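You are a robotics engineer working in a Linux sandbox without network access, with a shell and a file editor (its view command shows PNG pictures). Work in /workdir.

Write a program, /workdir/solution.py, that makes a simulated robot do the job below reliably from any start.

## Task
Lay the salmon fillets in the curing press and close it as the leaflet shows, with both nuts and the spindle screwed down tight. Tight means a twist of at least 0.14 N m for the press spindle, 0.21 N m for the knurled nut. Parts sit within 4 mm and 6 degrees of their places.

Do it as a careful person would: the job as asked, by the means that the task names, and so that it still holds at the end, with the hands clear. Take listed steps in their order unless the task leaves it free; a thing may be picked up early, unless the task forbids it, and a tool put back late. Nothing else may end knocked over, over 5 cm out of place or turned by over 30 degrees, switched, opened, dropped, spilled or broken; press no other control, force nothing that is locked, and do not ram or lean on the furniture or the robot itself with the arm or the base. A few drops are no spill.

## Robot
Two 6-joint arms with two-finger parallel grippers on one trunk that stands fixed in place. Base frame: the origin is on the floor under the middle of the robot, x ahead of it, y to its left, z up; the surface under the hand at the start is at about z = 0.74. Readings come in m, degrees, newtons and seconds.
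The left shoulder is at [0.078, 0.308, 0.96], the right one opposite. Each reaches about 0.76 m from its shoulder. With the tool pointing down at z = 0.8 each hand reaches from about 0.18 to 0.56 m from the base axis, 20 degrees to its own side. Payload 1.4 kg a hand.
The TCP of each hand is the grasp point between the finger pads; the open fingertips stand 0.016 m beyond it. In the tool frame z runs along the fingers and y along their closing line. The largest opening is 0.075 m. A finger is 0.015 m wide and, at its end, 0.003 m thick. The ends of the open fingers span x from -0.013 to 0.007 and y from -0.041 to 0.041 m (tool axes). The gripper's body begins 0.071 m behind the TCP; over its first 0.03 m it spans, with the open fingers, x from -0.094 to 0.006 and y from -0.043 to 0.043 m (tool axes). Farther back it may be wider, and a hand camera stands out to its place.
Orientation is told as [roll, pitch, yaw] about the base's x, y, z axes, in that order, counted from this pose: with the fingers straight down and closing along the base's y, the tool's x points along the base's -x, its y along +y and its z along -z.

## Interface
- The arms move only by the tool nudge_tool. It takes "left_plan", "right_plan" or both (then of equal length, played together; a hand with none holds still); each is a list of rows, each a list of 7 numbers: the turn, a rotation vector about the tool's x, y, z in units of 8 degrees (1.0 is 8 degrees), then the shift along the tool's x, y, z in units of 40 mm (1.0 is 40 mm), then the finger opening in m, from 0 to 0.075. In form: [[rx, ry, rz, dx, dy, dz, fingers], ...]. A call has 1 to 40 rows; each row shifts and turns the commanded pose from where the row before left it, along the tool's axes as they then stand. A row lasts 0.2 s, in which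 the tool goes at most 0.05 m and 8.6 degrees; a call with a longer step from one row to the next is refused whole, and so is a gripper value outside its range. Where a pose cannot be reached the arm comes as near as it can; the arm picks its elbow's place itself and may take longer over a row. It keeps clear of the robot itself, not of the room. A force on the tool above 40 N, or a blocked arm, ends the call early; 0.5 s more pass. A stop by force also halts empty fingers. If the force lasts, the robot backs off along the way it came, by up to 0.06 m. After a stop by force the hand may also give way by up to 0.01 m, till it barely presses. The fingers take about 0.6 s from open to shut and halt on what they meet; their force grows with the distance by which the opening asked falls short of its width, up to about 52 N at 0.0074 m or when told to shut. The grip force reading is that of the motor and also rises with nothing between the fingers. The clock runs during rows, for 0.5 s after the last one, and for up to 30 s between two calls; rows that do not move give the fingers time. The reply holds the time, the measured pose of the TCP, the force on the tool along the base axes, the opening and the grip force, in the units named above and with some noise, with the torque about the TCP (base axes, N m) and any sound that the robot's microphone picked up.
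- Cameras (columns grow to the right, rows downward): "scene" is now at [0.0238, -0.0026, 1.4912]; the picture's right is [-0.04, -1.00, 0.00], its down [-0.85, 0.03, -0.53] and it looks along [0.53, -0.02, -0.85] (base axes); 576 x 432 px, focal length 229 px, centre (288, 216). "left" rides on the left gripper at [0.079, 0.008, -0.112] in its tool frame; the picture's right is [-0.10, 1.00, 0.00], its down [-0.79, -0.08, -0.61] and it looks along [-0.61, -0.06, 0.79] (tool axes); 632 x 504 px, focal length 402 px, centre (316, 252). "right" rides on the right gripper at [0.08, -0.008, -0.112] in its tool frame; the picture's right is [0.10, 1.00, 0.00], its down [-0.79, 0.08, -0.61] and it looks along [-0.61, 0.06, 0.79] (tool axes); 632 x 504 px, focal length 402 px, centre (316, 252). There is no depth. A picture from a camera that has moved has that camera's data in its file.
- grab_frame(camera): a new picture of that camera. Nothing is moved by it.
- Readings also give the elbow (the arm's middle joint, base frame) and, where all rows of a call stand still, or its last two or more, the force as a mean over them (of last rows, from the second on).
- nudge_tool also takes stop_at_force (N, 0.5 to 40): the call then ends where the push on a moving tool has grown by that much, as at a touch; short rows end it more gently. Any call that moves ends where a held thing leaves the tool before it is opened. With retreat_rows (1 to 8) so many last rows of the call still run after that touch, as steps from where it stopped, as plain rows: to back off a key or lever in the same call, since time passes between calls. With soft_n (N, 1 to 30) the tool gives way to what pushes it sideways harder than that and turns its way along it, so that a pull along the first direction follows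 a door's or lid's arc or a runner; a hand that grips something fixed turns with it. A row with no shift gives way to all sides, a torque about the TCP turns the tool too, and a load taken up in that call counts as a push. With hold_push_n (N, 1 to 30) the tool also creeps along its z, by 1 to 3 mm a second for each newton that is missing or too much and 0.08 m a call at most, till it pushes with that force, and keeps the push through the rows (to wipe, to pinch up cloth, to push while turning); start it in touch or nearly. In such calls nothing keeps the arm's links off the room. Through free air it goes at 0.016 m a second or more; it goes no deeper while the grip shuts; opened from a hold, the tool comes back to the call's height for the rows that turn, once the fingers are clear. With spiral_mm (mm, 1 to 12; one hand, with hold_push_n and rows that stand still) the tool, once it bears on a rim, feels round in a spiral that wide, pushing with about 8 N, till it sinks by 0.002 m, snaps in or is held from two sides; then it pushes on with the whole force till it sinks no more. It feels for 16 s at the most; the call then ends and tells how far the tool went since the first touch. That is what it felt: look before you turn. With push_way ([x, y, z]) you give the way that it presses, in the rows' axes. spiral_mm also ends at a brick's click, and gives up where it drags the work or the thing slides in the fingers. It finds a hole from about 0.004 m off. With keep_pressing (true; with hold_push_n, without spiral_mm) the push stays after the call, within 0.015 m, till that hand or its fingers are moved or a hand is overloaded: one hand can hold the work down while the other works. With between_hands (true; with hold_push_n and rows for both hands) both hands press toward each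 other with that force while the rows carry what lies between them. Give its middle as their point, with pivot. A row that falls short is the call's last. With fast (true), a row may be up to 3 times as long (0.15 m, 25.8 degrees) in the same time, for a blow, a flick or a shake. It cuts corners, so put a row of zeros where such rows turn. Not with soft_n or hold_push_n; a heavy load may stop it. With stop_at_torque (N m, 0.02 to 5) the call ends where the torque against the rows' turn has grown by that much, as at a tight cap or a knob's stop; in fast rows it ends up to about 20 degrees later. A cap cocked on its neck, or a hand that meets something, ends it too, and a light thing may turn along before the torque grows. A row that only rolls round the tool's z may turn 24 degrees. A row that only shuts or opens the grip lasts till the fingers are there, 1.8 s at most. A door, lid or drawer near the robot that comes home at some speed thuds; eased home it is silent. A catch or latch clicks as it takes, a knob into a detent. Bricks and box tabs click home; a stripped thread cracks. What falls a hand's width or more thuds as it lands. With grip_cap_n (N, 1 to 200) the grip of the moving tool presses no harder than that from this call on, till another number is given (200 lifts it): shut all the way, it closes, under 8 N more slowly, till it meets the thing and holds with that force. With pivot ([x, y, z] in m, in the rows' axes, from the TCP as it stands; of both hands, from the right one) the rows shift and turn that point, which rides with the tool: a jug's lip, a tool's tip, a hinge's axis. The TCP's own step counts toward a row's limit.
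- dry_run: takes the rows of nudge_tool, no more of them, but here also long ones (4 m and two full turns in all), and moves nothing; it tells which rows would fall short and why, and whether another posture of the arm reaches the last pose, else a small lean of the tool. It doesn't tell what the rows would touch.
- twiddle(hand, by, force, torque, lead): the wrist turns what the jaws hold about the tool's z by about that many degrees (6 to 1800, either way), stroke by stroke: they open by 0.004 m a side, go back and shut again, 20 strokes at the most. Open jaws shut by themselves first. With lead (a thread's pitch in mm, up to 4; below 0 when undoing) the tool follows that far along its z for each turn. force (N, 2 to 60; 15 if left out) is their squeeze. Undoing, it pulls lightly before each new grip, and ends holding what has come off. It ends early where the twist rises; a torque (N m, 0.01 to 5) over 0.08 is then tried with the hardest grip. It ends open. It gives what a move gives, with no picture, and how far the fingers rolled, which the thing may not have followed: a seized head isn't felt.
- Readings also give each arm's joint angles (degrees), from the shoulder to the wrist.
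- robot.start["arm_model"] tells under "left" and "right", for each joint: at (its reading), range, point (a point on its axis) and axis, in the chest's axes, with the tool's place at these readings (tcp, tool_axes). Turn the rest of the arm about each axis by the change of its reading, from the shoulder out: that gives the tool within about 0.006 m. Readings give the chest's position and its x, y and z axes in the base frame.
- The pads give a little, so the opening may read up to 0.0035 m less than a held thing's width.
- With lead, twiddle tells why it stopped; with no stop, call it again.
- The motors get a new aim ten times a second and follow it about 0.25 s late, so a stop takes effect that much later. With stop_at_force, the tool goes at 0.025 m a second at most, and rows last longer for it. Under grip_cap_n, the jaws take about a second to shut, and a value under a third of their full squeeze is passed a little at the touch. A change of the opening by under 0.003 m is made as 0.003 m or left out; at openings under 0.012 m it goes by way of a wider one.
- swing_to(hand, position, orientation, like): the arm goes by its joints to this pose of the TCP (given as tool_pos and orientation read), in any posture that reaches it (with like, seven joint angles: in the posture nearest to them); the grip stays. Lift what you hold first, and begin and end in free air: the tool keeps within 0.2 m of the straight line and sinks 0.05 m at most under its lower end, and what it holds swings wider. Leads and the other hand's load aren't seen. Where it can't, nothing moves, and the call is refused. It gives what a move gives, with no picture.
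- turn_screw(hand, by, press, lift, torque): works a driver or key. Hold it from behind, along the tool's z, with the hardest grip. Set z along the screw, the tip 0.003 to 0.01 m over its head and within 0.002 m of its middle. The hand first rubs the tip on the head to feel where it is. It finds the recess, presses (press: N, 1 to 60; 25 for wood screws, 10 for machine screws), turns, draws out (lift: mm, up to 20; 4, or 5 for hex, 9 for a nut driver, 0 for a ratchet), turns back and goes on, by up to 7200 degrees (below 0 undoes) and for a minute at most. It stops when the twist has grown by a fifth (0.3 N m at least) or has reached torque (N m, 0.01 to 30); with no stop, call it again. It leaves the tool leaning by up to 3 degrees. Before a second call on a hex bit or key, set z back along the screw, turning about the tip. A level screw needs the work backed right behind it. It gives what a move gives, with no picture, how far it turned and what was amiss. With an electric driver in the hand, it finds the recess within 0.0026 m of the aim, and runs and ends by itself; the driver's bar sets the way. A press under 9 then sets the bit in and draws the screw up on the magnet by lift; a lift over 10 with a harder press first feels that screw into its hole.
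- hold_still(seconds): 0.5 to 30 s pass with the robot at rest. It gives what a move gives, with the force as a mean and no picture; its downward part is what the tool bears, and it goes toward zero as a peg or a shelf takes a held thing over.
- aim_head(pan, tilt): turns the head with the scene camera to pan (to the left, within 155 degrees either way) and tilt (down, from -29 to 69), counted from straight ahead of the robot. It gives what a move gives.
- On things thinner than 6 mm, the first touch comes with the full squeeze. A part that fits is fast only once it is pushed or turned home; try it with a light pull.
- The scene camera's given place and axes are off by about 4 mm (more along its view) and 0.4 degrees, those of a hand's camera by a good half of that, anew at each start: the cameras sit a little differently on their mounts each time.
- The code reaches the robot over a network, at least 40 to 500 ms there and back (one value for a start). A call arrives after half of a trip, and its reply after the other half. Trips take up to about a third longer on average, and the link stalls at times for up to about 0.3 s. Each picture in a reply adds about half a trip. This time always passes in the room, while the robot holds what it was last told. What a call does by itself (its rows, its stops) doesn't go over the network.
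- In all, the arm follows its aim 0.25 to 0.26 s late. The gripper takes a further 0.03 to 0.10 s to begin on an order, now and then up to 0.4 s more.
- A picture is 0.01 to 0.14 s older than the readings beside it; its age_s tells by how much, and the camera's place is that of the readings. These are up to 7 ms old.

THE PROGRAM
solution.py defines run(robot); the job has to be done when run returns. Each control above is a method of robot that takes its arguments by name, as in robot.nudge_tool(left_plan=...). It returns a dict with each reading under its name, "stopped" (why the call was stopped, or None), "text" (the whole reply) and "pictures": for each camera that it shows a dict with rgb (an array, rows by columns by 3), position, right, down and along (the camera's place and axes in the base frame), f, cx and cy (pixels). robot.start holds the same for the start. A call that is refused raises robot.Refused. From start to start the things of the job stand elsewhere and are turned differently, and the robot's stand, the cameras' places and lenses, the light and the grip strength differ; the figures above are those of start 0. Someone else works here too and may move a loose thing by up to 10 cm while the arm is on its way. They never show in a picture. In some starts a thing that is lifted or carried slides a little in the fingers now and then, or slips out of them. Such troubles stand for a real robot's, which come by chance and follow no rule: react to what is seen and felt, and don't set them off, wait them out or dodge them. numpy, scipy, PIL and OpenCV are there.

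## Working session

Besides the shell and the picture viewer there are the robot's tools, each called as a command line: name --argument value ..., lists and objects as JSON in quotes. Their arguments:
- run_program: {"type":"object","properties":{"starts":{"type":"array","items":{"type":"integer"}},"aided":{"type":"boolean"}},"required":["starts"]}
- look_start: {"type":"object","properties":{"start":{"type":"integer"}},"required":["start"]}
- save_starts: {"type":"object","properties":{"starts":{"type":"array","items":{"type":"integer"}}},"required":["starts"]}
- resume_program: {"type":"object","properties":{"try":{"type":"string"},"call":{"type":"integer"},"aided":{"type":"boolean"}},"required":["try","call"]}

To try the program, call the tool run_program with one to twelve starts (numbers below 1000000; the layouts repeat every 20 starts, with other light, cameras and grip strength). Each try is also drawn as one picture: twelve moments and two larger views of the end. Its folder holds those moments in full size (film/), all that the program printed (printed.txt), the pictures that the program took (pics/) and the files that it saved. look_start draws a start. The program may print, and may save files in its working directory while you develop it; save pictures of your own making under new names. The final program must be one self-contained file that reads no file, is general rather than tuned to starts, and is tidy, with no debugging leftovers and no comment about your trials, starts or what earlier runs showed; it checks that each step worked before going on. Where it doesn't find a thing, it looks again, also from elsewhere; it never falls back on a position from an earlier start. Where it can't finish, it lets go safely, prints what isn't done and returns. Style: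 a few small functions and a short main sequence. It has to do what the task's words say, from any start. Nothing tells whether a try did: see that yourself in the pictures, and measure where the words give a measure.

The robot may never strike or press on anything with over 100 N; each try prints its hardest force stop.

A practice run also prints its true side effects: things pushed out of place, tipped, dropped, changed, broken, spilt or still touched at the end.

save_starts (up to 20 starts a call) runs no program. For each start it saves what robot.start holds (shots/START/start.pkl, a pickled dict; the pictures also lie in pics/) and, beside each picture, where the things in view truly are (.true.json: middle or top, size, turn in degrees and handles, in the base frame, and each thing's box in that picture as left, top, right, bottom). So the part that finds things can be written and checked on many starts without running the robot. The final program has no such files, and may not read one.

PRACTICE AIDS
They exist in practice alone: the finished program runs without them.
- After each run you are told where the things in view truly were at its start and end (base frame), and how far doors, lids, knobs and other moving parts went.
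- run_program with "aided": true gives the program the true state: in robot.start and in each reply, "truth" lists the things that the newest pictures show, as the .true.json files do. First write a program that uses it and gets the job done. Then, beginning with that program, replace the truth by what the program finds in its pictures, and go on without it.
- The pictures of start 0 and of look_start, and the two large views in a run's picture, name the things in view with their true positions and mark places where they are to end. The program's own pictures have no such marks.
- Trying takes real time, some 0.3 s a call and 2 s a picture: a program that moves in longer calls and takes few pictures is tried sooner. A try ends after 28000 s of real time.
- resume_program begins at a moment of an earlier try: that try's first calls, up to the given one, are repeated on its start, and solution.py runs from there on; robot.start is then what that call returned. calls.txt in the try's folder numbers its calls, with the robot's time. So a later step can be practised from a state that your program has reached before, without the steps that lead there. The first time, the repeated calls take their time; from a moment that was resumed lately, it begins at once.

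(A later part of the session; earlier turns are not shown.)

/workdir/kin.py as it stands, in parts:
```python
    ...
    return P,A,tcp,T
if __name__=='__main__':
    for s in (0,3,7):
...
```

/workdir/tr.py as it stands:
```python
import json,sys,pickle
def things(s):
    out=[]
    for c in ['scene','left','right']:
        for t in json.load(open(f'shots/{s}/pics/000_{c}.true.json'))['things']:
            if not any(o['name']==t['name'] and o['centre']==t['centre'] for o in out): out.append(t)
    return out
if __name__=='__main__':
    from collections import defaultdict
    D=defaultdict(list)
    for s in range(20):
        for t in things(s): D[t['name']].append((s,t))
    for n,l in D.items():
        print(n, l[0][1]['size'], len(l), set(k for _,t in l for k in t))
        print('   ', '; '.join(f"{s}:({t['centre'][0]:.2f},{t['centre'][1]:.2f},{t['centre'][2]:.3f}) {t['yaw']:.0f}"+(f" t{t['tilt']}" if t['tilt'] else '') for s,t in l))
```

View /workdir/pics/a.png

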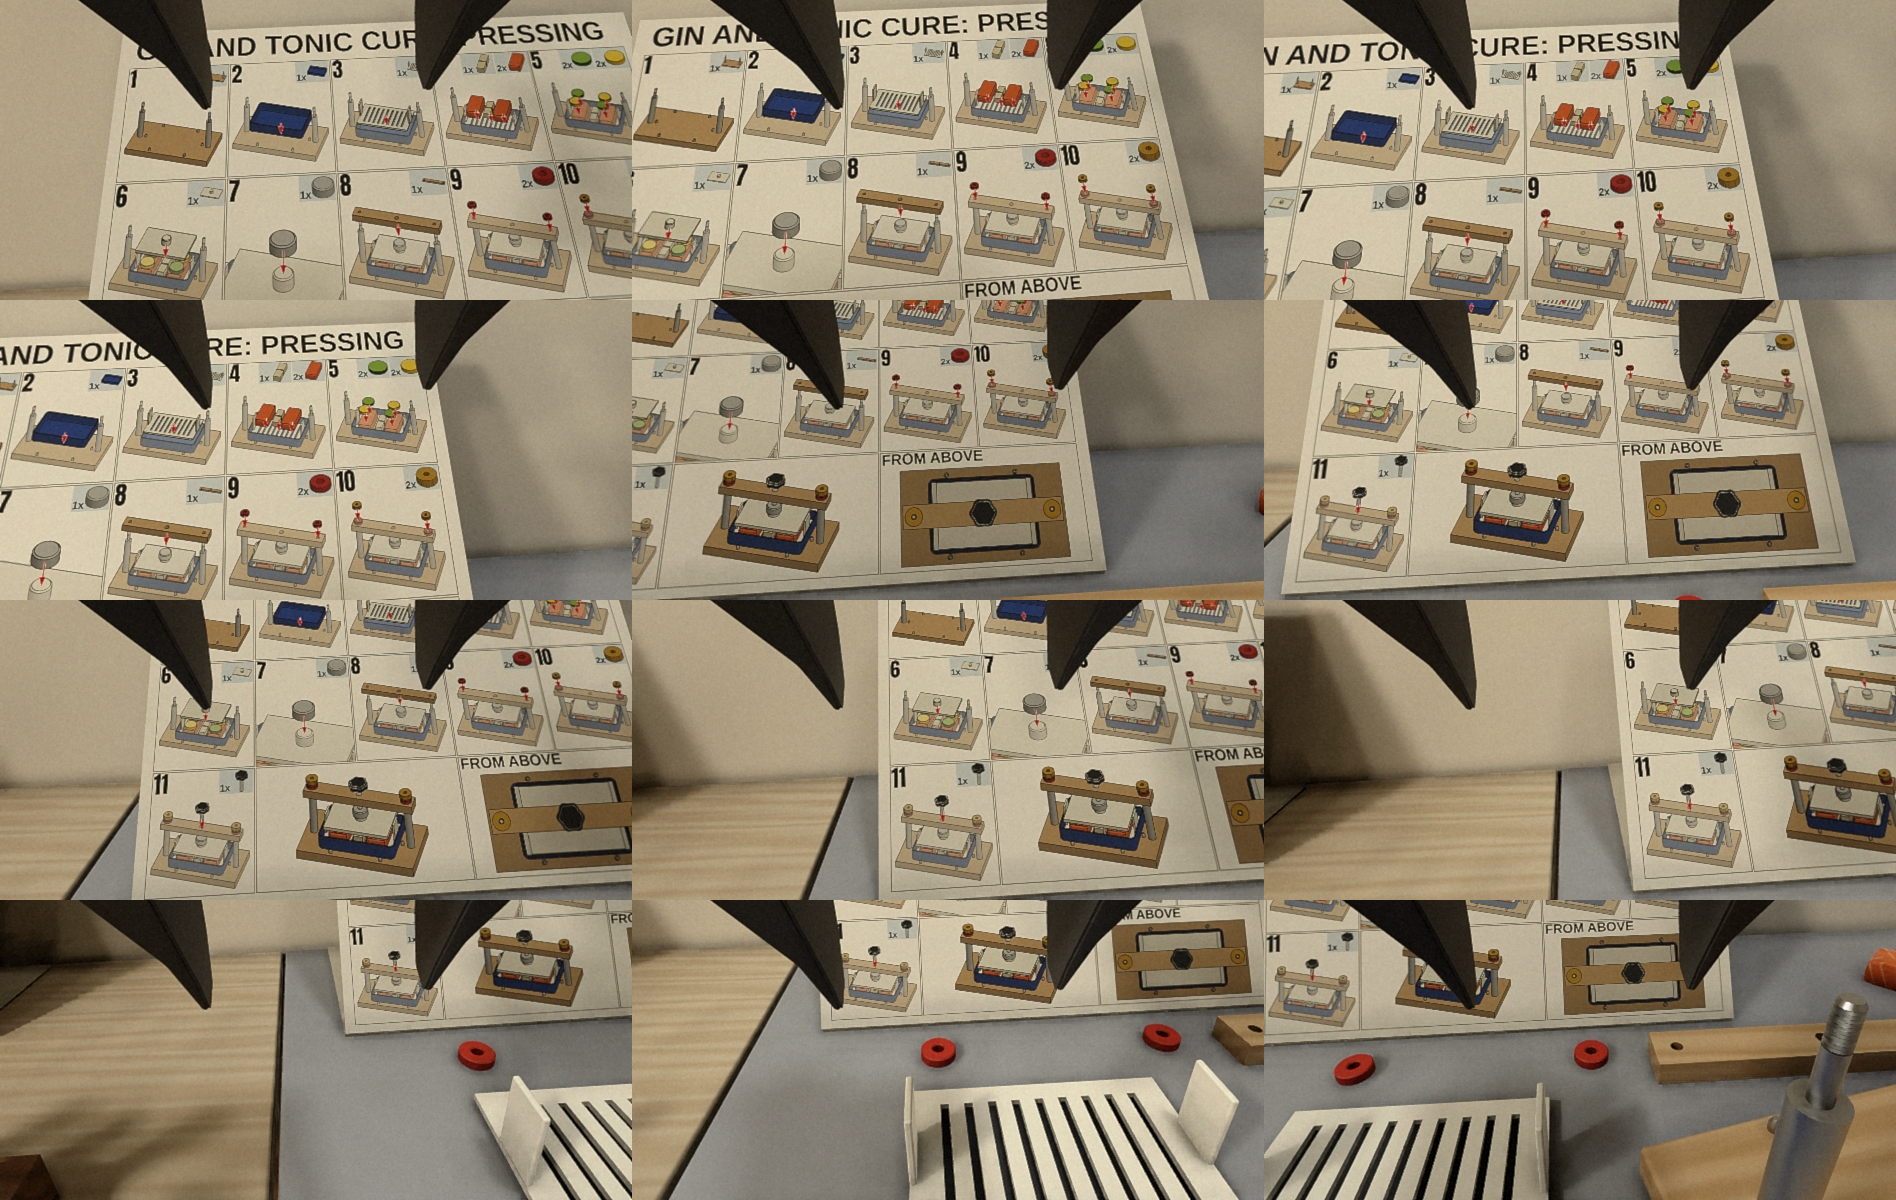

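```bash
cd /workdir
cat > base.py <<'E'
import numpy as np, cv2, time, os, pickle
from scipy.spatial.transform import Rotation as Rot
np.set_printoptions(precision=4, suppress=True, linewidth=160)
R0 = np.diag([-1., 1., -1.])
SIDE = {'left': 1., 'right': -1.}
def rpy2R(o): return Rot.from_euler('xyz', o, degrees=True).as_matrix() @ R0
def R2rpy(R): return Rot.from_matrix(R @ R0.T).as_euler('xyz', degrees=True)
def rot(v): return cv2.Rodrigues(np.asarray(v, float))[0]
def rotvec(R): return Rot.from_matrix(R).as_rotvec()
def Rx(a): return rot([np.radians(a), 0, 0])
def Ry(a): return rot([0, np.radians(a), 0])
def Rz(a): return rot([0, 0, np.radians(a)])
def TF(R=np.eye(3), p=(0, 0, 0)):
    T = np.eye(4); T[:3, :3] = R; T[:3, 3] = p; return T
inv = np.linalg.inv
LO = np.array([-148, -88, 2, -88, 2, -118.]); HI = np.array([173, 118, 175, 88, 178, 118.])
def fk(h, q, frames=False):
    s = SIDE[h]
    steps = [((.06, .3*s, .96), Rz(-s*q[0])), ((.02, 0, 0), Ry(q[1])), ((0, 0, .264), Ry(q[2]-90)),
             ((.245, 0, .06), Ry(q[3]-90)), ((0, 0, -.074), Rx(s*(q[4]-90))), ((0, 0, 0), Rz(s*q[5])), ((-.044, 0, -.1663), R0)]
    T = np.eye(4); F = []
    for p, R in steps:
        T = T @ TF(R, p); F.append(T)
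    return F if frames else T
def ik(h, T):
    """joint angles and the spare reach (m)"""
    s = SIDE[h]; R = T[:3, :3]
    W = T[:3, 3] - R @ [.044, 0, .1663] - [.06, .3*s, .96]
    az = np.degrees(np.arctan2(W[1], W[0]))
    M = Rz(-az) @ R @ R0
    pitch, b, c = Rot.from_matrix(M).as_euler('YXZ', degrees=True)
    r = np.hypot(W[0], W[1]) - .02 + .074*np.sin(np.radians(pitch)); z = W[2] + .074*np.cos(np.radians(pitch))
    L1, L2, d = .264, np.hypot(.245, .06), np.hypot(r, z)
    bend = np.arccos(np.clip((d*d-L1*L1-L2*L2)/(2*L1*L2), -1, 1))
    q1 = np.degrees(np.arctan2(r, z) - np.arctan2(L2*np.sin(bend), L1+L2*np.cos(bend)))
    q2 = np.degrees(bend + np.arctan2(.06, .245))
    return np.array([-s*az, q1, q2, pitch+180-q1-q2, 90+s*b, s*c]), L1+L2-d
def ok(h, T, m=.004):
    q, spare = ik(h, T)
    return spare > m and (q > LO+2).all() and (q < HI-2).all()
def pose(p, tilt=0., az=0., roll=0.):
    """tool leaning out by tilt toward azimuth az, rolled about its own z (counter-clockwise from above)"""
    return TF(Rz(az) @ Ry(-tilt) @ Rz(roll) @ R0, p)
def azim(h, p): return np.degrees(np.arctan2(p[1]-.3*SIDE[h], p[0]-.06))
def row(A, B, g):
    D = inv(A) @ B
    return [float(x) for x in (*(np.degrees(rotvec(D[:3, :3]))/8), *(D[:3, 3]/.04), g)]
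def line(A, B, step=.03, ang=7.5):
    rv = rotvec(A[:3, :3].T @ B[:3, :3]); d = B[:3, 3]-A[:3, 3]
    n = max(1, int(np.ceil(max(np.linalg.norm(d)/step, np.degrees(np.linalg.norm(rv))/ang))))
    return [TF(A[:3, :3] @ rot(rv*i/n), A[:3, 3]+d*i/n) for i in range(1, n+1)]
class Bot:
    def __init__(s, robot):
        s.r = robot; s.last = robot.start; s.log = []; s.n = 0
        s.cmd = {h: s.pose(h) for h in SIDE}
        s.g = {h: s.last[h+'_width'] if s.last[h+'_width'] < .074 else .075 for h in SIDE}
    def pose(s, h): return TF(rpy2R(s.last[h+'_orientation']), s.last[h+'_tool_pos'])
    def rec(s, kind, h, **kw):
        s.log.append(dict(kind=kind, h=h, cmd={k: v.copy() for k, v in s.cmd.items()}, last={k: v for k, v in s.last.items() if k not in ('pictures',)}, **kw))
    def save(s): pickle.dump(s.log, open('log.pkl', 'wb'))
    def path(s, h, Ts, g=None, **kw):
        if g is not None: s.g[h] = g
        for k in range(0, len(Ts), 40):
            rows = []
            for T in Ts[k:k+40]:
                assert ok(h, T, .0002), (h, T, ik(h, T))
                rows.append(row(s.cmd[h], T, s.g[h])); s.cmd[h] = T
            s.last = s.r.nudge_tool(**{h+'_plan': rows}, **kw)
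        s.rec('move', h)
        if s.last['stopped']: print('STOP', s.last['stopped'])
        return s.last
    def go(s, h, T, g=None, step=.03, **kw): return s.path(h, line(s.cmd[h], T, step), g, **kw)
    def jgo(s, h, T, g=None, **kw):
        assert ok(h, T, .0002), (h, T, ik(h, T))
        q0, q1 = ik(h, s.cmd[h])[0], ik(h, T)[0]
        n = 1
        while True:
            Ts = [fk(h, q0+(q1-q0)*i/n) for i in range(n+1)]
            rs = np.array([row(a, b, 0) for a, b in zip(Ts, Ts[1:])])
            if np.linalg.norm(rs[:, :3], axis=1).max() < 1.03 and np.linalg.norm(rs[:, 3:6], axis=1).max() < .9: break
            n += 1
        return s.path(h, Ts[1:], g, **kw)
    def pic(s, cam, tag=''):
        p = s.r.grab_frame(camera=cam)['pictures'][cam]
        name = f'v{s.n:03d}_{cam}_{tag}.png'; s.n += 1
        cv2.imwrite(name, p['rgb'][..., ::-1])
        s.rec('pic', cam, file=name, cam={k: v for k, v in p.items() if k != 'rgb'})
        return p
def view(h, target, dist, tilt, roll=0., az=None, off=18.):
    """pose from which the hand camera sees target at dist, off degrees above the picture's middle"""
    if az is None: az = azim(h, target)
    T = pose((0, 0, 0), tilt, az, roll); R = T[:3, :3]
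    a = np.radians(38-off); d = R @ [-np.sin(a), 0, np.cos(a)]
    T[:3, 3] = np.array(target) - dist*d - R @ [.08, .008*SIDE[h], -.112]
    return T
E
cat > main0.py <<'E'
def run(robot):
    b = Bot(robot)
    try:
        h = 'left'
        b.jgo(h, pose([.55,.30,1.05], 50))
        for T,tag in plan():
            b.jgo(h, T); b.pic(h, tag)
        b.jgo(h, pose([.55,.30,1.05], 50))
    finally: b.save()
def plan():
    h='left'; out=[]
    for y,x,z,tag in ((.216,.827,.943,'s4'),(.132,.827,.943,'s5'),(.30,.827,.943,'s3'),(.468,.79,.875,'s6')):
        for roll in (80,-80):
            best=None
            for tilt in range(50,91,2):
                for dist in np.arange(.165,.26,.005):
                    T=view(h,[x,y,z],dist,tilt,roll,off=17)
                    tip=T@[0,0,.016,1]
                    clear=min(-.866*((T@[0,yy,.016,1])[0]-.71)+.5*((T@[0,yy,.016,1])[2]-.74) for yy in (-.04,.04))
                    if ok(h,T) and clear>.018 and (best is None or dist+tilt*1e-4<best[0]): best=(dist+tilt*1e-4,T)
            if best: out.append((best[1],tag,roll)); print(tag,roll,best[0],best[1][:3,3])
    out.sort(key=lambda o:o[2])
    return [(o[0],o[1]) for o in out]
E
cat base.py main0.py > solution.py; python3 -c "
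from solution import *
d=pickle.load(open('shots/3/start.pkl','rb'))
for h in SIDE:
    T=TF(rpy2R(d[h+'_orientation']),d[h+'_tool_pos']); print(ik(h,T), d[h+'_joint angles'], fk(h,ik(h,T)[0])-T)
plan()"
```

```text
(array([-25.6692,   5.3501,  94.9853,  79.6275,  90.314 , -25.1695]), np.float64(0.12427101294423393)) [-25.7, 5.3, 0.0, 95.0, 79.6, 90.3, -25.2] [[-0.  0.  0. -0.]
 [ 0.  0.  0.  0.]
 [-0.  0. -0. -0.]
 [ 0.  0.  0.  0.]]
(array([-41.1982,   4.138 , 103.2605,  72.8502,  90.4777, -40.698 ]), np.float64(0.1495195283767517)) [-41.1, 4.2, 0.0, 103.2, 72.9, 90.5, -40.6] [[ 0. -0. -0. -0.]
 [ 0.  0.  0.  0.]
 [ 0.  0.  0.  0.]
 [ 0.  0.  0.  0.]]
s4 80 0.1718 [0.7946 0.2388 0.9694]
s4 -80 0.1716 [0.7847 0.1986 0.9562]
s5 80 0.17720000000000002 [0.7907 0.1578 0.9681]
s5 -80 0.17200000000000001 [0.7823 0.1193 0.9534]
s3 80 0.1718 [0.7923 0.3192 0.9694]
s3 -80 0.1714 [0.7873 0.2781 0.9576]
s6 80 0.1708 [0.7569 0.48   0.907 ]
s6 -80 0.1706 [0.7586 0.4383 0.895 ]
```

```bash
cd /workdir; python3 - <<'E'
s=open('main0.py').read()
s=s.replace("""            b.jgo(h, T); b.pic(h, tag)
        b.jgo(h, pose([.55,.30,1.05], 50))
""","""            B = T.copy(); B[:3,3] += [-.10,0,.05]
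            b.jgo(h, B); b.go(h, T); b.pic(h, tag); b.go(h, B)
        b.jgo(h, pose([.50,.30,1.0], 30))
        for h,p,d,tilt,roll,tag in PARTS:
            T = view(h,p,d,tilt,roll)
            b.jgo(h,T); b.pic(h,tag)
""")
s+='''
PARTS=[('left',(.435,.352,.76),.30,0,0,'dish'),('left',(.435,.352,.76),.27,25,0,'dish'),('left',(.568,.343,.76),.27,15,0,'rack'),('left',(.568,.343,.76),.27,35,0,'rack'),('left',(.568,.343,.76),.25,15,70,'rack'),
 ('left',(.664,.408,.745),.24,25,0,'collar'),('left',(.517,.10,.80),.33,30,0,'base'),('left',(.50,.169,.87),.19,50,0,'post'),('left',(.50,.169,.80),.27,40,0,'post'),('left',(.33,.10,.75),.19,0,0,'nut'),('left',(.30,.40,.75),.4,0,0,'away'),
 ('right',(.458,-.331,.75),.25,0,0,'lemon'),('right',(.403,-.2,.76),.2,0,0,'fillet'),('right',(.353,.006,.75),.19,0,0,'sachet'),('right',(.5,-.2,.75),.35,10,0,'mid'),('right',(.579,-.201,.75),.23,15,0,'plate'),('right',(.579,-.201,.75),.21,35,0,'plate'),
 ('right',(.615,-.42,.76),.19,25,0,'spindle'),('right',(.615,-.37,.76),.21,35,0,'stand'),('right',(.766,-.368,.75),.25,45,0,'cap'),('right',(.652,-.06,.76),.33,42,0,'beam'),('right',(.517,.053,.78),.4,25,0,'base')]
'''
open('main0.py','w').write(s)
E
cat base.py main0.py > solution.py; python3 -c "
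from solution import *
for h,p,d,tilt,roll,tag in PARTS:
    T = view(h,p,d,tilt,roll); print(tag, ok(h,T), T[:3,3], ik(h,T))
"
```

```text
dish True [0.4137 0.341  0.9299] (array([-6.7489, 29.1621, 79.2213, 71.6166, 90.    ,  1.1458]), np.float64(0.08191919892787458))
dish True [0.3657 0.3343 0.8832] (array([ -6.241 ,  -0.7987, 129.0007,  26.8072,  90.6988,   1.4988]), np.float64(0.23959825618590114))
rack True [0.5202 0.3309 0.8937] (array([-3.8434, 40.2363, 69.062 , 55.7039, 90.2575,  0.961 ]), np.float64(0.05892503654746428))
rack True [0.4776 0.3273 0.869 ] (array([ -3.562 ,  16.6932, 115.9364,  12.3771,  90.732 ,   1.0455]), np.float64(0.19184562693529628))
rack True [0.5424 0.3329 0.8802] (array([-9.0419, 39.8433, 74.5374, 50.6578, 88.9129, 65.9392]), np.float64(0.07088300723653984))
collar True [0.6163 0.3913 0.847 ] (array([-9.2784, 60.5717, 44.6251, 49.8057, 90.3632,  0.7789]), np.float64(0.01860254912921866))
base True [0.397  0.1438 0.9551] (array([ 25.0405,   4.3525, 108.0735,  37.5814,  90.7022,   1.2164]), np.float64(0.16509090822101946))
post True [0.4581 0.1731 0.9243] (array([ 18.0178,   3.3906, 126.4995,   0.1188,  91.1016,   0.9245]), np.float64(0.23015940404117324))
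post True [0.4013 0.19   0.9006] (array([ 18.1856,  -1.8819, 131.7146,  10.1784,  91.0322,   1.2303]), np.float64(0.24998760984544222))
nut True [0.3373 0.0846 0.8165] (array([37.6891, 35.2884, 96.5315, 48.18  , 90.    ,  1.1602]), np.float64(0.12883752653932007))
away True [0.2506 0.3708 1.0139] (array([-20.7662,  -4.9946, 101.6548,  83.3397,  90.    ,   1.8536]), np.float64(0.1444669997669627))
lemon True [ 0.4531 -0.3226  0.8729] (array([-3.4066, 40.157 , 74.7004, 65.1427, 90.    ,  1.0471]), np.float64(0.07125450889240503))
fillet True [ 0.4119 -0.1891  0.8359] (array([17.3638, 37.0513, 88.7017, 54.247 , 90.    ,  1.11  ]), np.float64(0.10645486875563775))
sachet True [0.3576 0.0224 0.8165] (array([47.1928, 55.0631, 61.1394, 63.7975, 90.    ,  0.9496]), np.float64(0.04347593182886106))
mid True [ 0.4234 -0.2092  0.9567] (array([13.9827, 23.1782, 80.9684, 65.8554, 90.2046,  1.1605]), np.float64(0.0862225808739413))
plate True [ 0.5523 -0.1979  0.8509] (array([11.7122, 53.3787, 55.6262, 55.9969, 90.2362,  0.8816]), np.float64(0.03405312401281335))
plate True [ 0.536  -0.2011  0.8246] (array([ 11.8734,  34.3608, 100.7568,   9.8872,  90.616 ,   0.8797]), np.float64(0.14167275016842878))
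spindle True [ 0.6025 -0.4091  0.8267] (array([-11.324 ,  57.4376,  55.2301,  42.3349,  90.3704,   0.7944]), np.float64(0.03341883586686101))
stand True [ 0.5741 -0.3568  0.8346] (array([-6.1874, 39.3186, 89.6839, 16.0016, 90.5742,  0.8201]), np.float64(0.10915974785550986))
cap True [ 0.6764 -0.3513  0.833 ] (array([-4.64  , 55.8861, 64.9348, 14.1823, 90.6092,  0.6092]), np.float64(0.05059970404371866))
beam True [ 0.5035 -0.1116  0.8852] (array([ 23.2045,  23.6959, 105.5403,   8.7694,  90.7605,   0.8447]), np.float64(0.15681665542652634))
base True [ 0.3831 -0.0403  0.9951] (array([38.8769, 17.9706, 81.1494, 55.8848, 90.5043,  1.0816]), np.float64(0.08667389446207735))
```

```bash
cd /workdir; python3 - <<'E'
s=open('main0.py').read()
s=s.replace("(.652,-.06,.76),.33,42","(.652,-.06,.76),.40,38")
s=s.replace("""            b.jgo(h,T); b.pic(h,tag)
    finally""","""            b.jgo(h,T); b.pic(h,tag)
        b.jgo('right', GV); 
        for roll,g in ((0,.075),(90,.075),(-90,.075),(-90,0.),(0,0.)):
            b.jgo('left', pose([.36,.13,.97],0,0,roll), g); b.pic('right','grip'); b.pic('left','own')
    finally""")
s+='''
GV=view('right',(.36,.13,1.04),.36,68,0,az=82)
'''
open('main0.py','w').write(s)
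E
cat base.py main0.py > solution.py; python3 -c "
from solution import *
print(GV,ik('right',GV),ok('right',GV))
for roll in (0,90,-90): print(ik('left',pose([.36,.13,.97],0,0,roll)))
for tilt in (40,50,60):
  for az in (60,70,80): T=view('right',(.36,.13,1.04),.36,tilt,0,az=az); print(tilt,az,ok('right',T),T[:3,3],ik('right',T))
"
```

```text
[[-0.0521 -0.9903  0.129   0.3206]
 [-0.371   0.1392  0.9182 -0.0927]
 [-0.9272  0.     -0.3746  1.0848]
 [ 0.      0.      0.      1.    ]] (array([ 16.3804, -15.8568, 113.7737,  36.4682,  32.3814, -39.576 ]), np.float64(0.1843294807401683)) True
(array([26.2979, 25.0351, 76.2028, 78.7621, 90.    , 26.2979]), np.float64(0.07472263520310696))
(array([ 22.7824,  11.6436,  93.9954,  74.361 ,  90.    , 112.7824]), np.float64(0.12138473466532484))
(array([ 35.5015,  21.3948,  81.3455,  77.2597,  90.    , -54.4985]), np.float64(0.08716434651653115))
40 60 True [ 0.2638 -0.0206  1.1856] (array([52.2571,  5.3392, 54.3812, 80.5378, 85.0319, -5.9463]), np.float64(0.03207896809137789))
40 70 True [ 0.2914 -0.035   1.1856] (array([ 43.553 ,   9.5414,  48.6522,  84.8894,  73.3648, -20.8594]), np.float64(0.023733638634054477))
40 80 False [ 0.3211 -0.0444  1.1856] (array([ 36.4569,  20.8204,  31.3089,  96.5617,  63.7163, -36.0563]), np.float64(0.006038097389509889))
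50 60 True [ 0.2525 -0.0401  1.1524] (array([ 50.5948, -15.2607,  88.9814,  56.6615,  82.8086,  -6.0776]), np.float64(0.10722216300058196))
50 70 True [ 0.2837 -0.0562  1.1524] (array([ 38.4396, -10.7311,  84.6388,  60.6522,  66.3627, -21.5457]), np.float64(0.09558677670047605))
50 80 True [ 0.3172 -0.0666  1.1524] (array([ 29.4976,  -1.3618,  74.6105,  69.5888,  53.7635, -37.9482]), np.float64(0.07104953995740626))
60 60 True [ 0.2443 -0.0544  1.1158] (array([ 48.6176, -30.4965, 114.0508,  36.9409,  80.1589,  -5.7479]), np.float64(0.18528606751811283))
60 70 True [ 0.2781 -0.0717  1.1158] (array([ 32.8022, -24.4525, 109.6842,  40.7033,  58.4279, -20.7813]), np.float64(0.17044148466423387))
60 80 True [ 0.3143 -0.0828  1.1158] (array([ 22.5869, -12.943 ,  99.6749,  50.2579,  43.1394, -38.0333]), np.float64(0.1383373388301684))
```

run_program --starts '[3]'

```text
start 3: the program ran to its end; ended at 125 s after 94 calls; force stops 0; side effects: none; picture: runs/005_start3/film.png
truly, at the start (base frame, m): press base middle [0.517, 0.053, 0.822], turned -79.0 degrees; curing dish middle [0.435, 0.352, 0.758], turned -92.0 degrees; drain rack middle [0.568, 0.343, 0.769], turned -90.0 degrees; salmon fillet middle [0.743, -0.125, 0.753], turned 132.0 degrees; lemon slice middle [0.458, -0.331, 0.753], turned 6.0 degrees; cucumber slice middle [0.469, -0.446, 0.745], turned -91.0 degrees; salmon fillet middle [0.403, -0.2, 0.761], turned 73.0 degrees; lemon slice middle [0.384, -0.429, 0.745], turned 82.0 degrees; cucumber slice middle [0.553, -0.355, 0.745], turned -49.0 degrees; juniper sachet middle [0.353, 0.006, 0.749], turned -57.0 degrees; press plate middle [0.579, -0.201, 0.753], turned -87.0 degrees; thrust cap middle [0.766, -0.368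, 0.748], turned 156.0 degrees; press beam middle [0.652, 0.04, 0.75], turned -90.0 degrees; collar middle [0.664, 0.408, 0.744], turned -109.0 degrees; collar middle [0.666, 0.223, 0.744], turned -115.0 degrees; press spindle middle [0.615, -0.434, 0.756], turned 0.0 degrees
truly, at the end (base frame, m): press base middle [0.517, 0.053, 0.822], turned -79.0 degrees; curing dish middle [0.435, 0.352, 0.758], turned -92.0 degrees; drain rack middle [0.568, 0.343, 0.769], turned -90.0 degrees; salmon fillet middle [0.743, -0.125, 0.753], turned 132.0 degrees; lemon slice middle [0.458, -0.331, 0.753], turned 6.0 degrees; cucumber slice middle [0.469, -0.446, 0.745], turned -91.0 degrees; salmon fillet middle [0.403, -0.2, 0.761], turned 73.0 degrees; lemon slice middle [0.384, -0.429, 0.745], turned 82.0 degrees; cucumber slice middle [0.553, -0.355, 0.745], turned -49.0 degrees; juniper sachet middle [0.353, 0.006, 0.749], turned -57.0 degrees; press plate middle [0.579, -0.201, 0.753], turned -87.0 degrees; thrust cap middle [0.766, -0.368, 0.748], turned 156.0 degrees; press beam middle [0.652, 0.04, 0.75], turned -90.0 degrees; collar middle [0.664, 0.408, 0.744], turned -109.0 degrees; collar middle [0.666, 0.223, 0.744], turned -115.0 degrees; knurled nut middle [0.346, 0.072, 0.748], turned -55.0 degrees
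s4 80 0.1718 [0.7946 0.2388 0.9694]
s4 -80 0.1716 [0.7847 0.1986 0.9562]
s5 80 0.17720000000000002 [0.7907 0.1578 0.9681]
s5 -80 0.17200000000000001 [0.7823 0.1193 0.9534]
s3 80 0.1718 [0.7923 0.3192 0.9694]
s3 -80 0.1714 [0.7873 0.2781 0.9576]
s6 80 0.1708 [0.7569 0.48   0.907 ]
s6 -80 0.1706 [0.7586 0.4383 0.895 ]
```

```bash
cd /workdir; ls runs/005_start3; cat > mont.py <<'E'
import sys,cv2,numpy as np,os
def mont(fs,out='pics/a.png',cols=3,scale=1.,crop=None,label=True):
    ims=[]
    for f in fs:
        im=cv2.imread(f) if isinstance(f,str) else f
        if crop: im=im[crop[1]:crop[3],crop[0]:crop[2]]
        im=cv2.resize(im,None,fx=scale,fy=scale,interpolation=cv2.INTER_CUBIC if scale>1 else cv2.INTER_AREA)
        if label and isinstance(f,str): cv2.putText(im,os.path.basename(f)[:-4],(4,14),0,.45,(0,255,255),1)
        ims.append(im)
    h=max(i.shape[0] for i in ims);w=max(i.shape[1] for i in ims)
    W=np.zeros((h*((len(ims)+cols-1)//cols),w*min(cols,len(ims)),3),np.uint8)
    for k,i in enumerate(ims): W[h*(k//cols):h*(k//cols)+i.shape[0],w*(k%cols):w*(k%cols)+i.shape[1]]=i
    cv2.imwrite('/workdir/'+out,W)
if __name__=='__main__':
    mont(sys.argv[3:],cols=int(sys.argv[1]),scale=float(sys.argv[2]))
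E
python3 - <<'E'
import cv2,glob
from mont import mont
fs=sorted(glob.glob('runs/005_start3/v00[0-7]*'))
ims=[]
for i,f in enumerate(fs):
    im=cv2.imread(f)[0:300,130:500]
    ims.append(cv2.rotate(im,cv2.ROTATE_90_CLOCKWISE if i<4 else cv2.ROTATE_90_COUNTERCLOCKWISE))
mont(ims,cols=4,scale=1.5)
E
```

```text
calls.txt
film
film.png
log.pkl
pics
printed.txt
solution.py
v000_left_s4.png
v001_left_s5.png
v002_left_s3.png
v003_left_s6.png
v004_left_s4.png
v005_left_s5.png
v006_left_s3.png
v007_left_s6.png
v008_left_dish.png
v009_left_dish.png
v010_left_rack.png
v011_left_rack.png
v012_left_rack.png
v013_left_collar.png
v014_left_base.png
v015_left_post.png
v016_left_post.png
v017_left_nut.png
v018_left_away.png
v019_right_lemon.png
v020_right_fillet.png
v021_right_sachet.png
v022_right_mid.png
v023_right_plate.png
v024_right_plate.png
v025_right_spindle.png
v026_right_stand.png
v027_right_cap.png
v028_right_beam.png
v029_right_base.png
v030_right_grip.png
v031_left_own.png
v032_right_grip.png
v033_left_own.png
v034_right_grip.png
v035_left_own.png
v036_right_grip.png
v037_left_own.png
v038_right_grip.png
v039_left_own.png
```

View /workdir/pics/a.png

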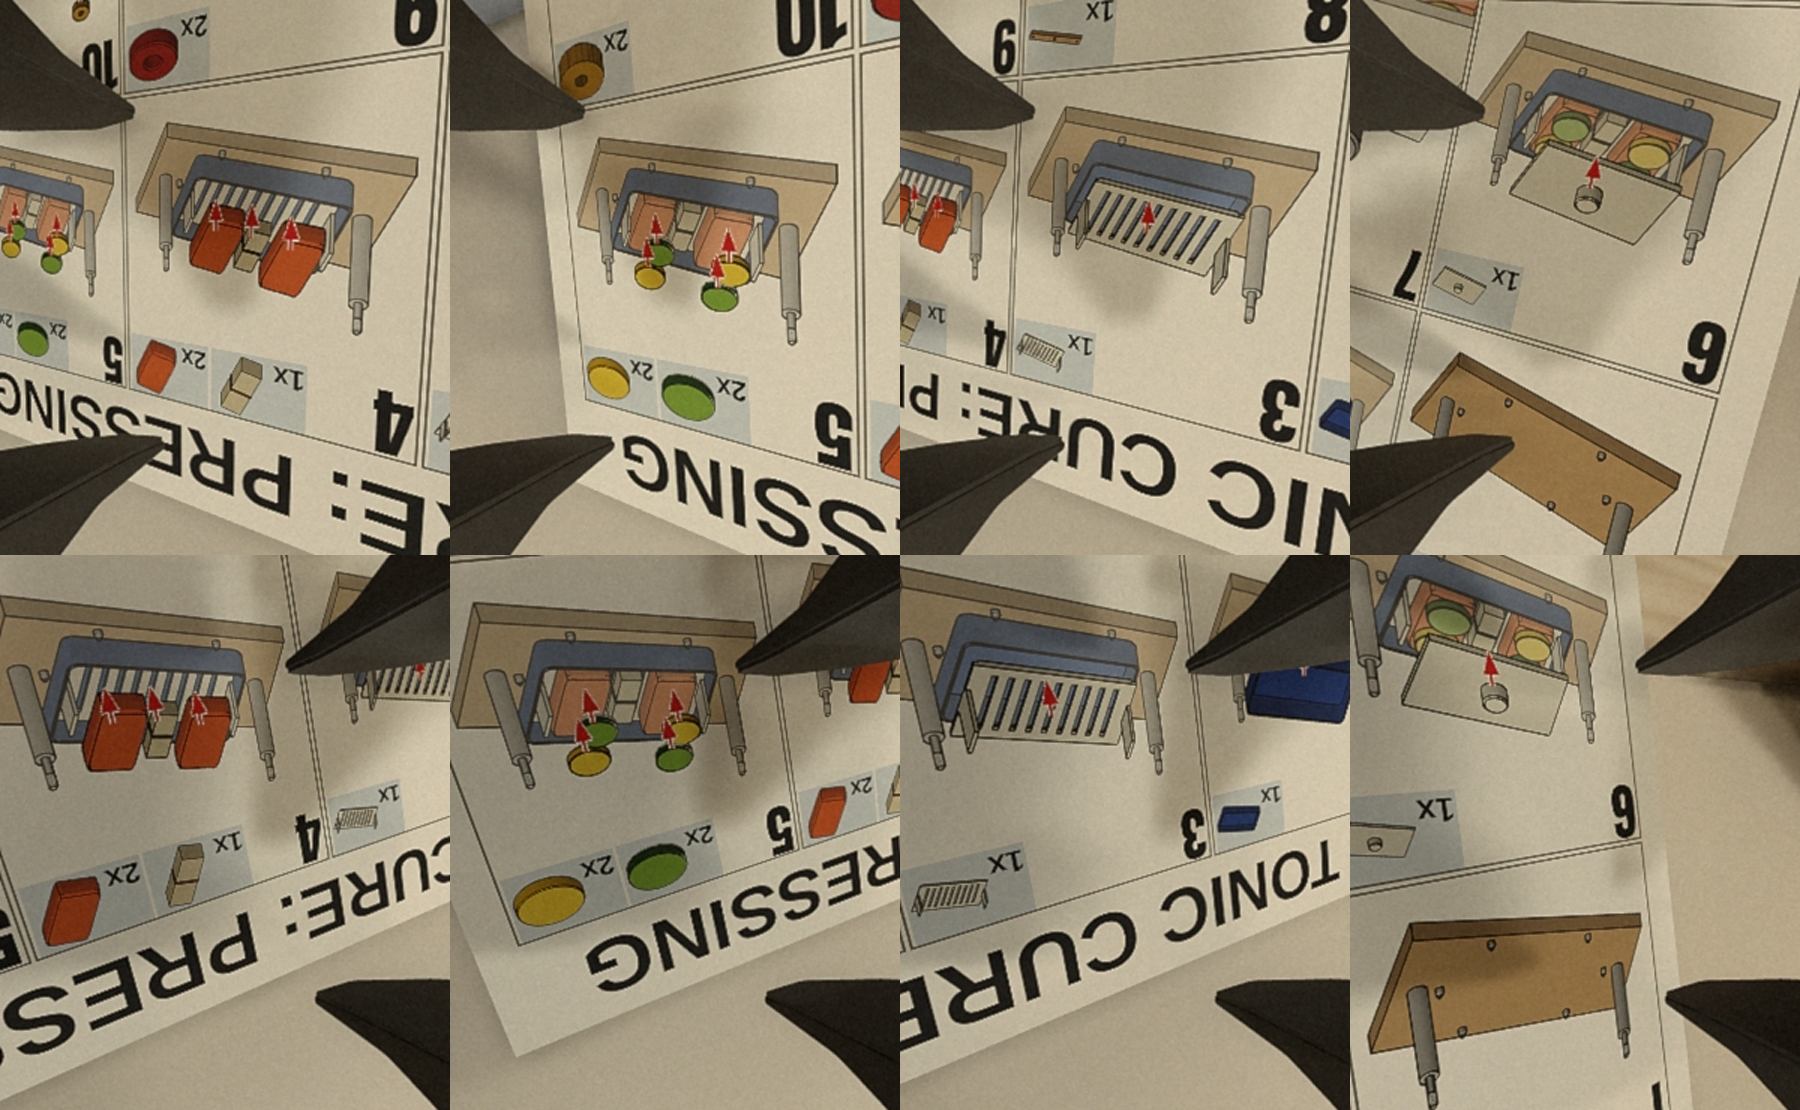

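```bash
cd /workdir; R=runs/005_start3; python3 mont.py 3 1 $R/v008* $R/v009* $R/v010* $R/v011* $R/v012* $R/v014* $R/v015* $R/v016* $R/v017*; cp pics/a.png pics/b.png;  python3 mont.py 3 1 $R/v019* $R/v020* $R/v021* $R/v023* $R/v024* $R/v025* $R/v026* $R/v027* $R/v029*
```

```text
(no output)
```

View /workdir/pics/b.png

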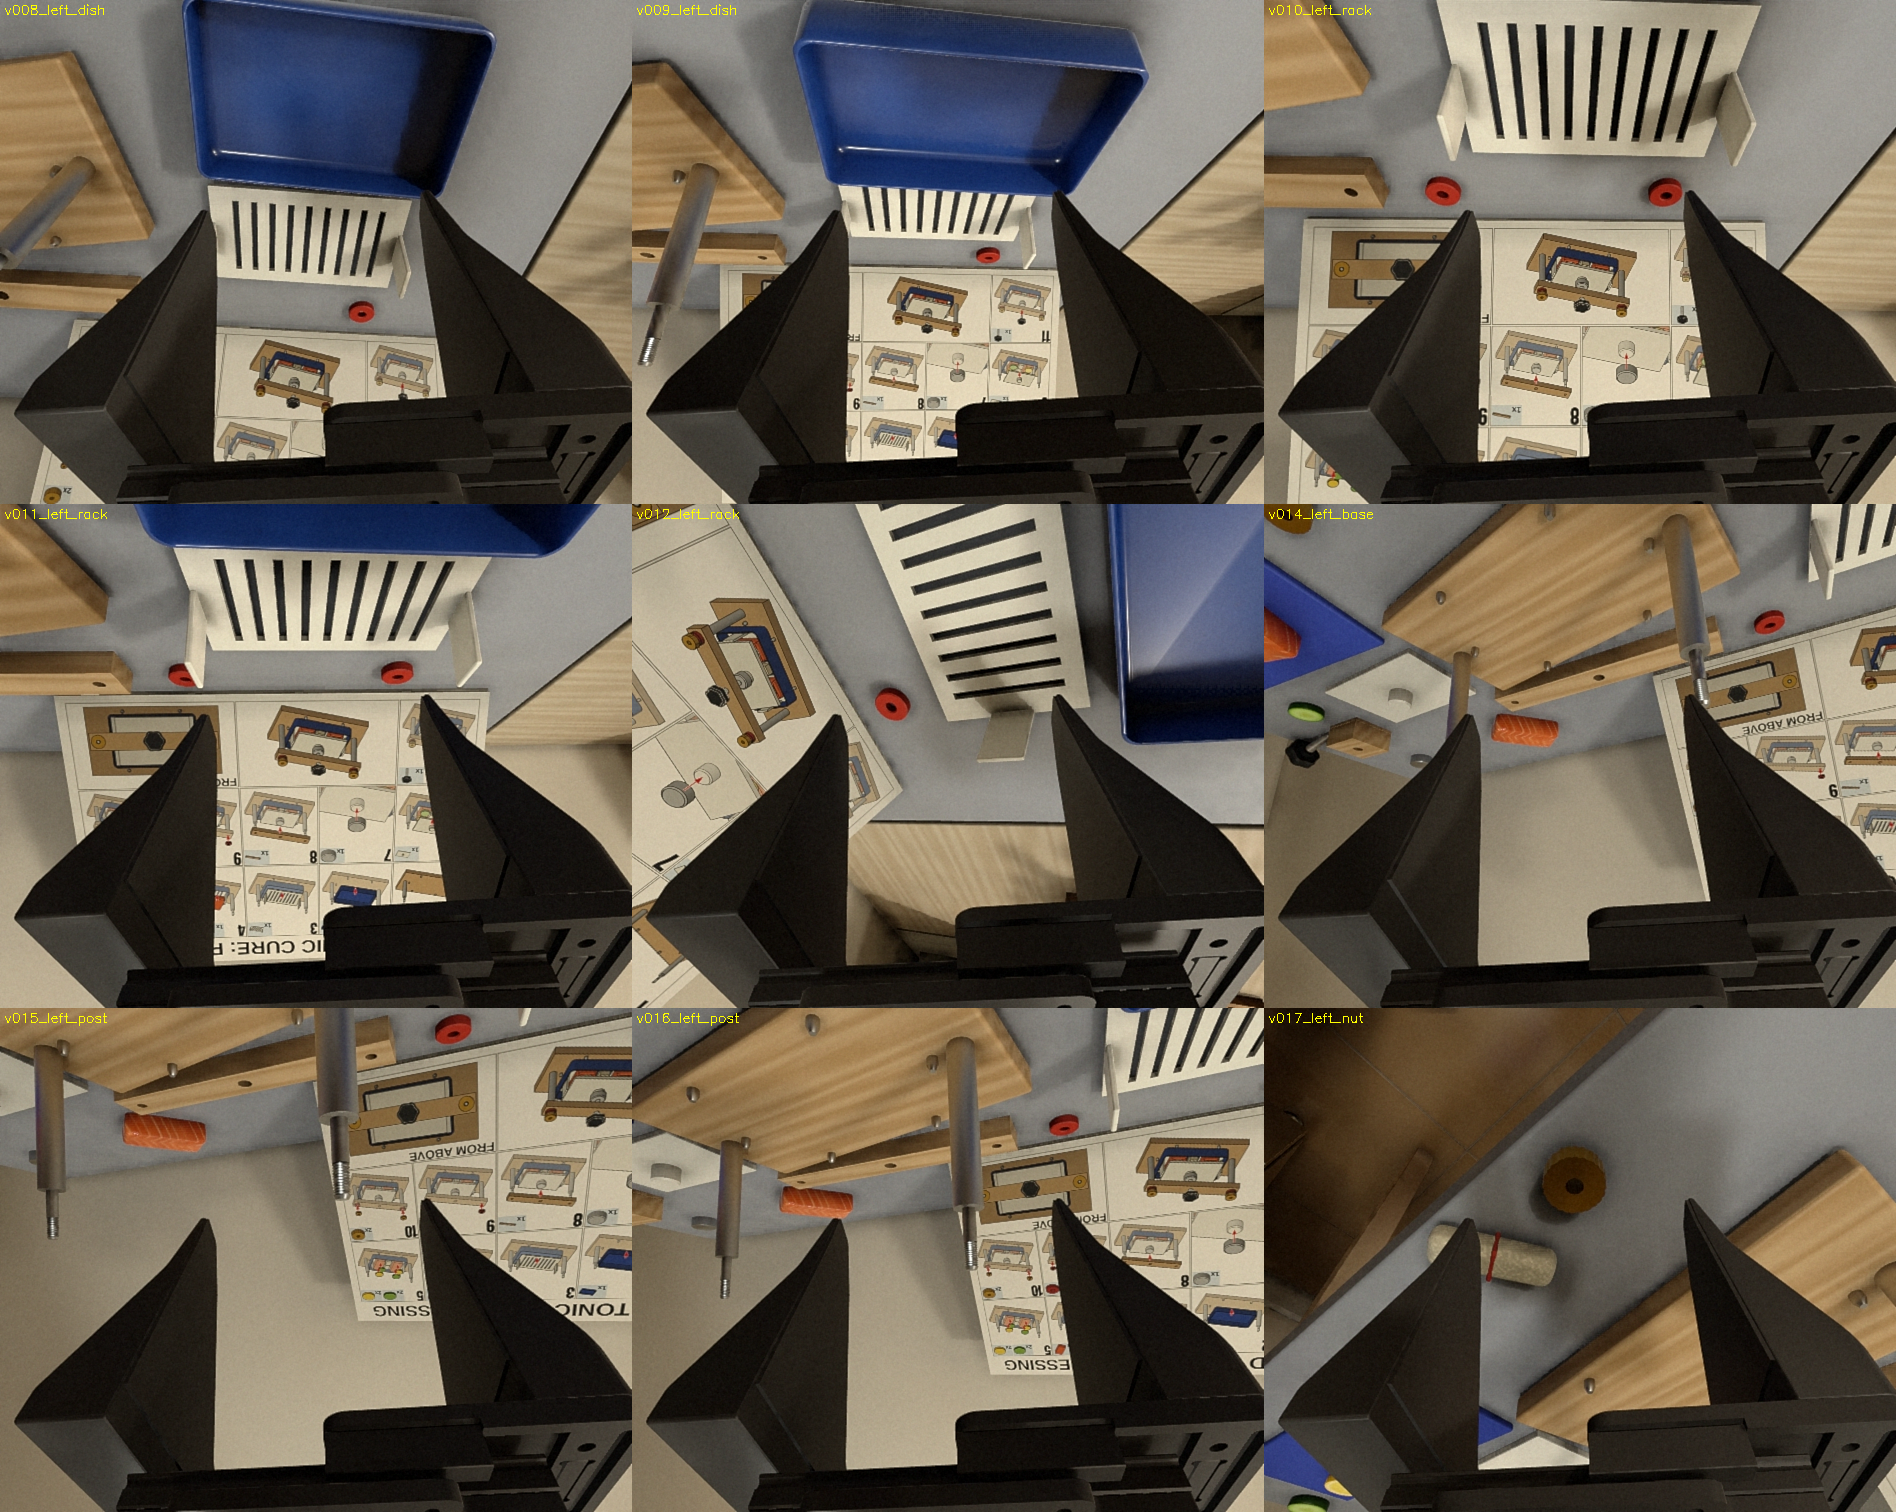

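View /workdir/pics/a.png

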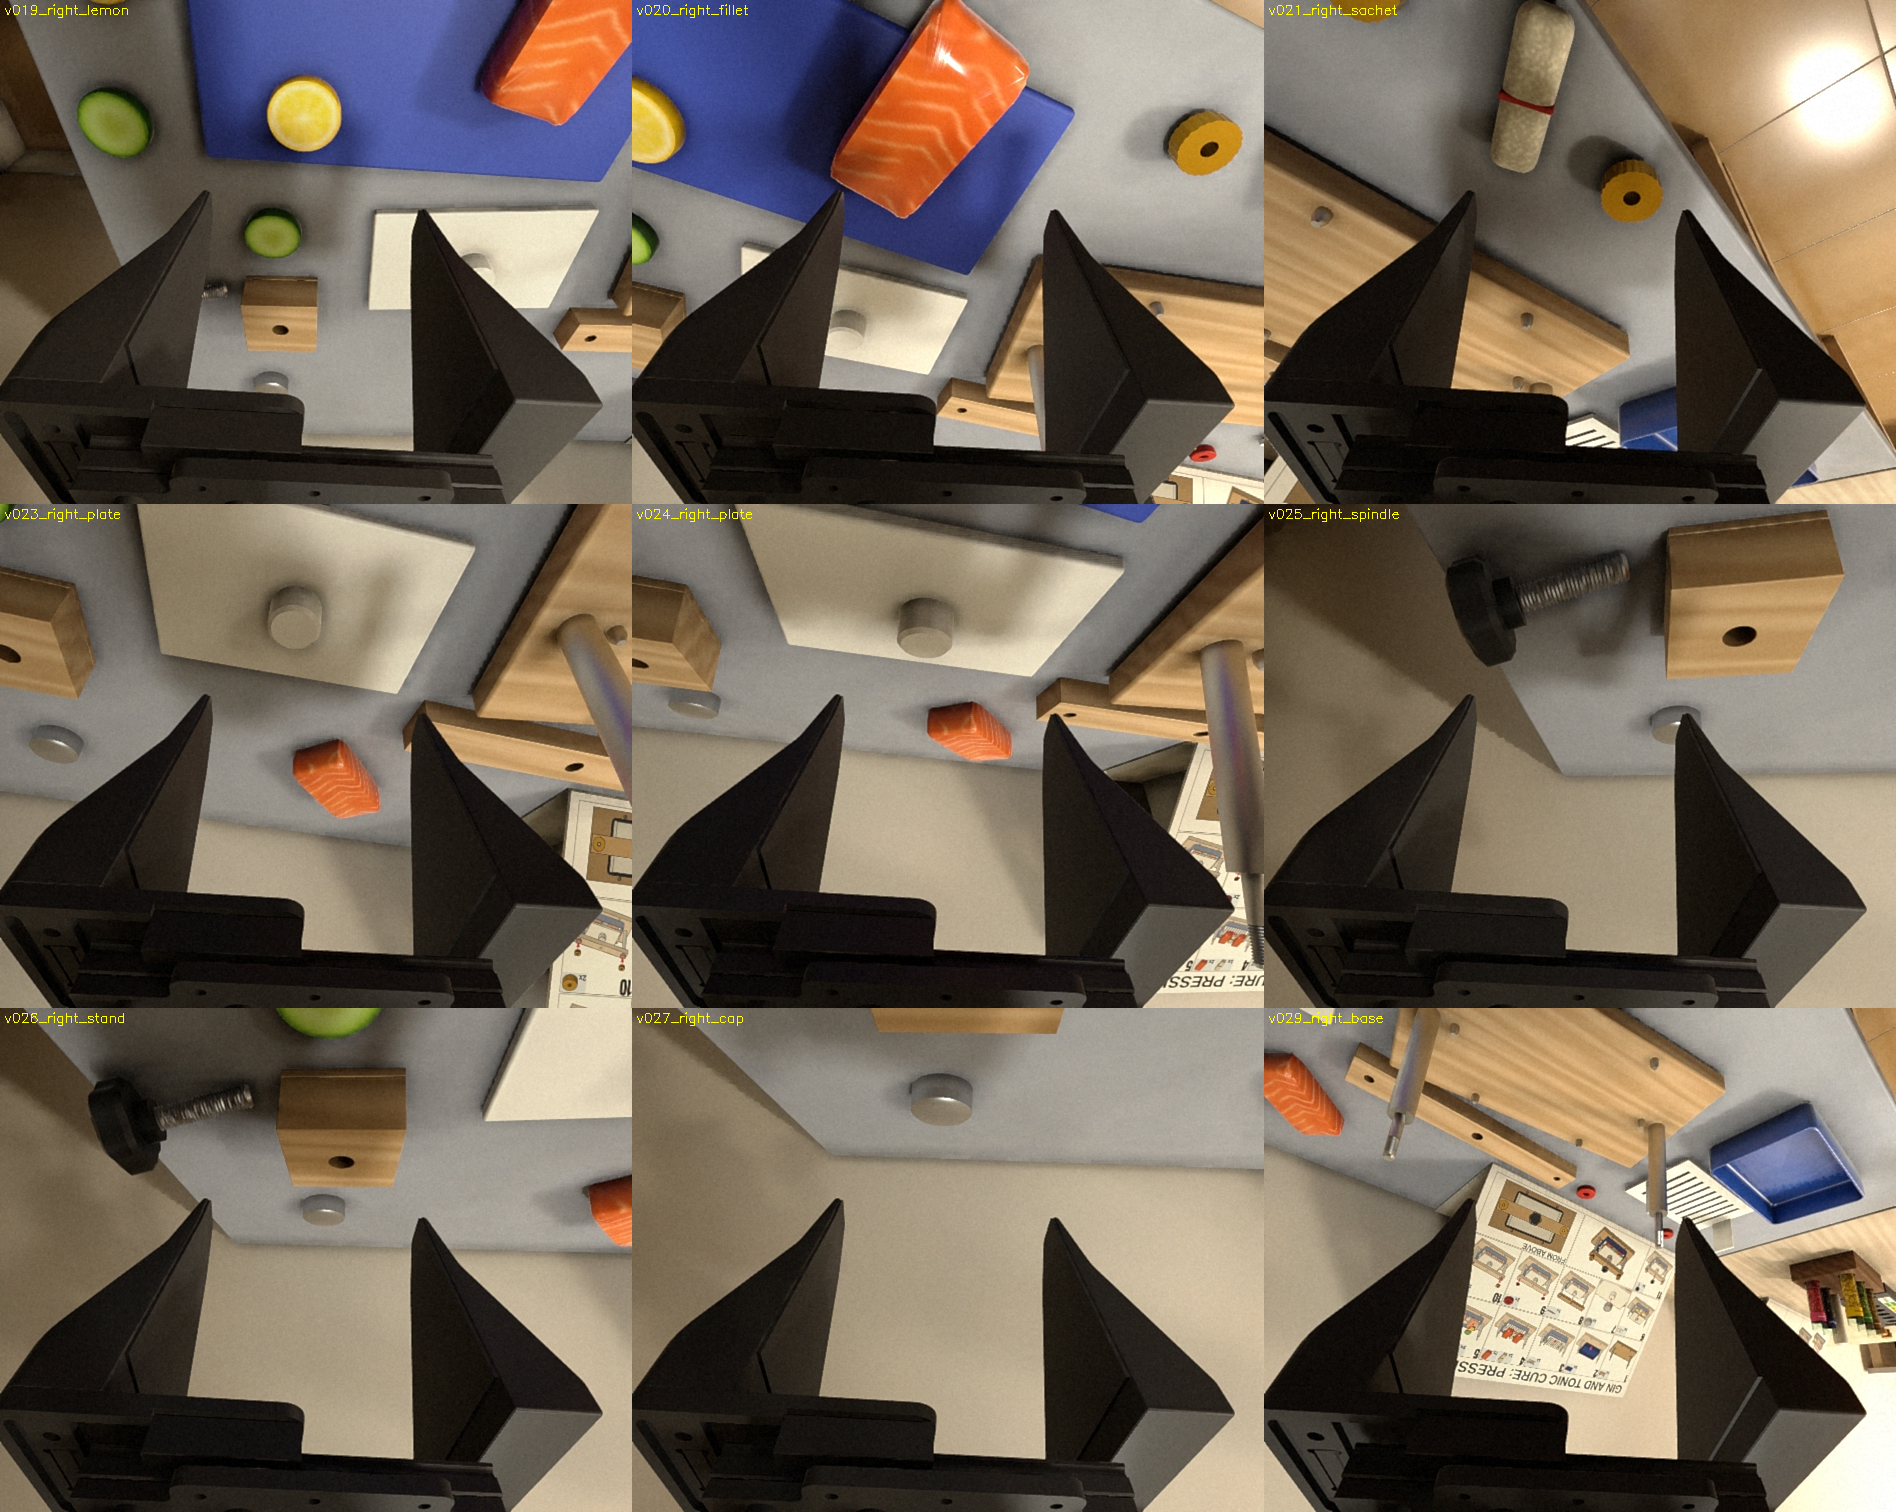

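```bash
cd /workdir; R=runs/005_start3; python3 mont.py 3 1 $R/v030* $R/v032* $R/v034* $R/v036* $R/v038* $R/v039*
```

```text
(no output)
```

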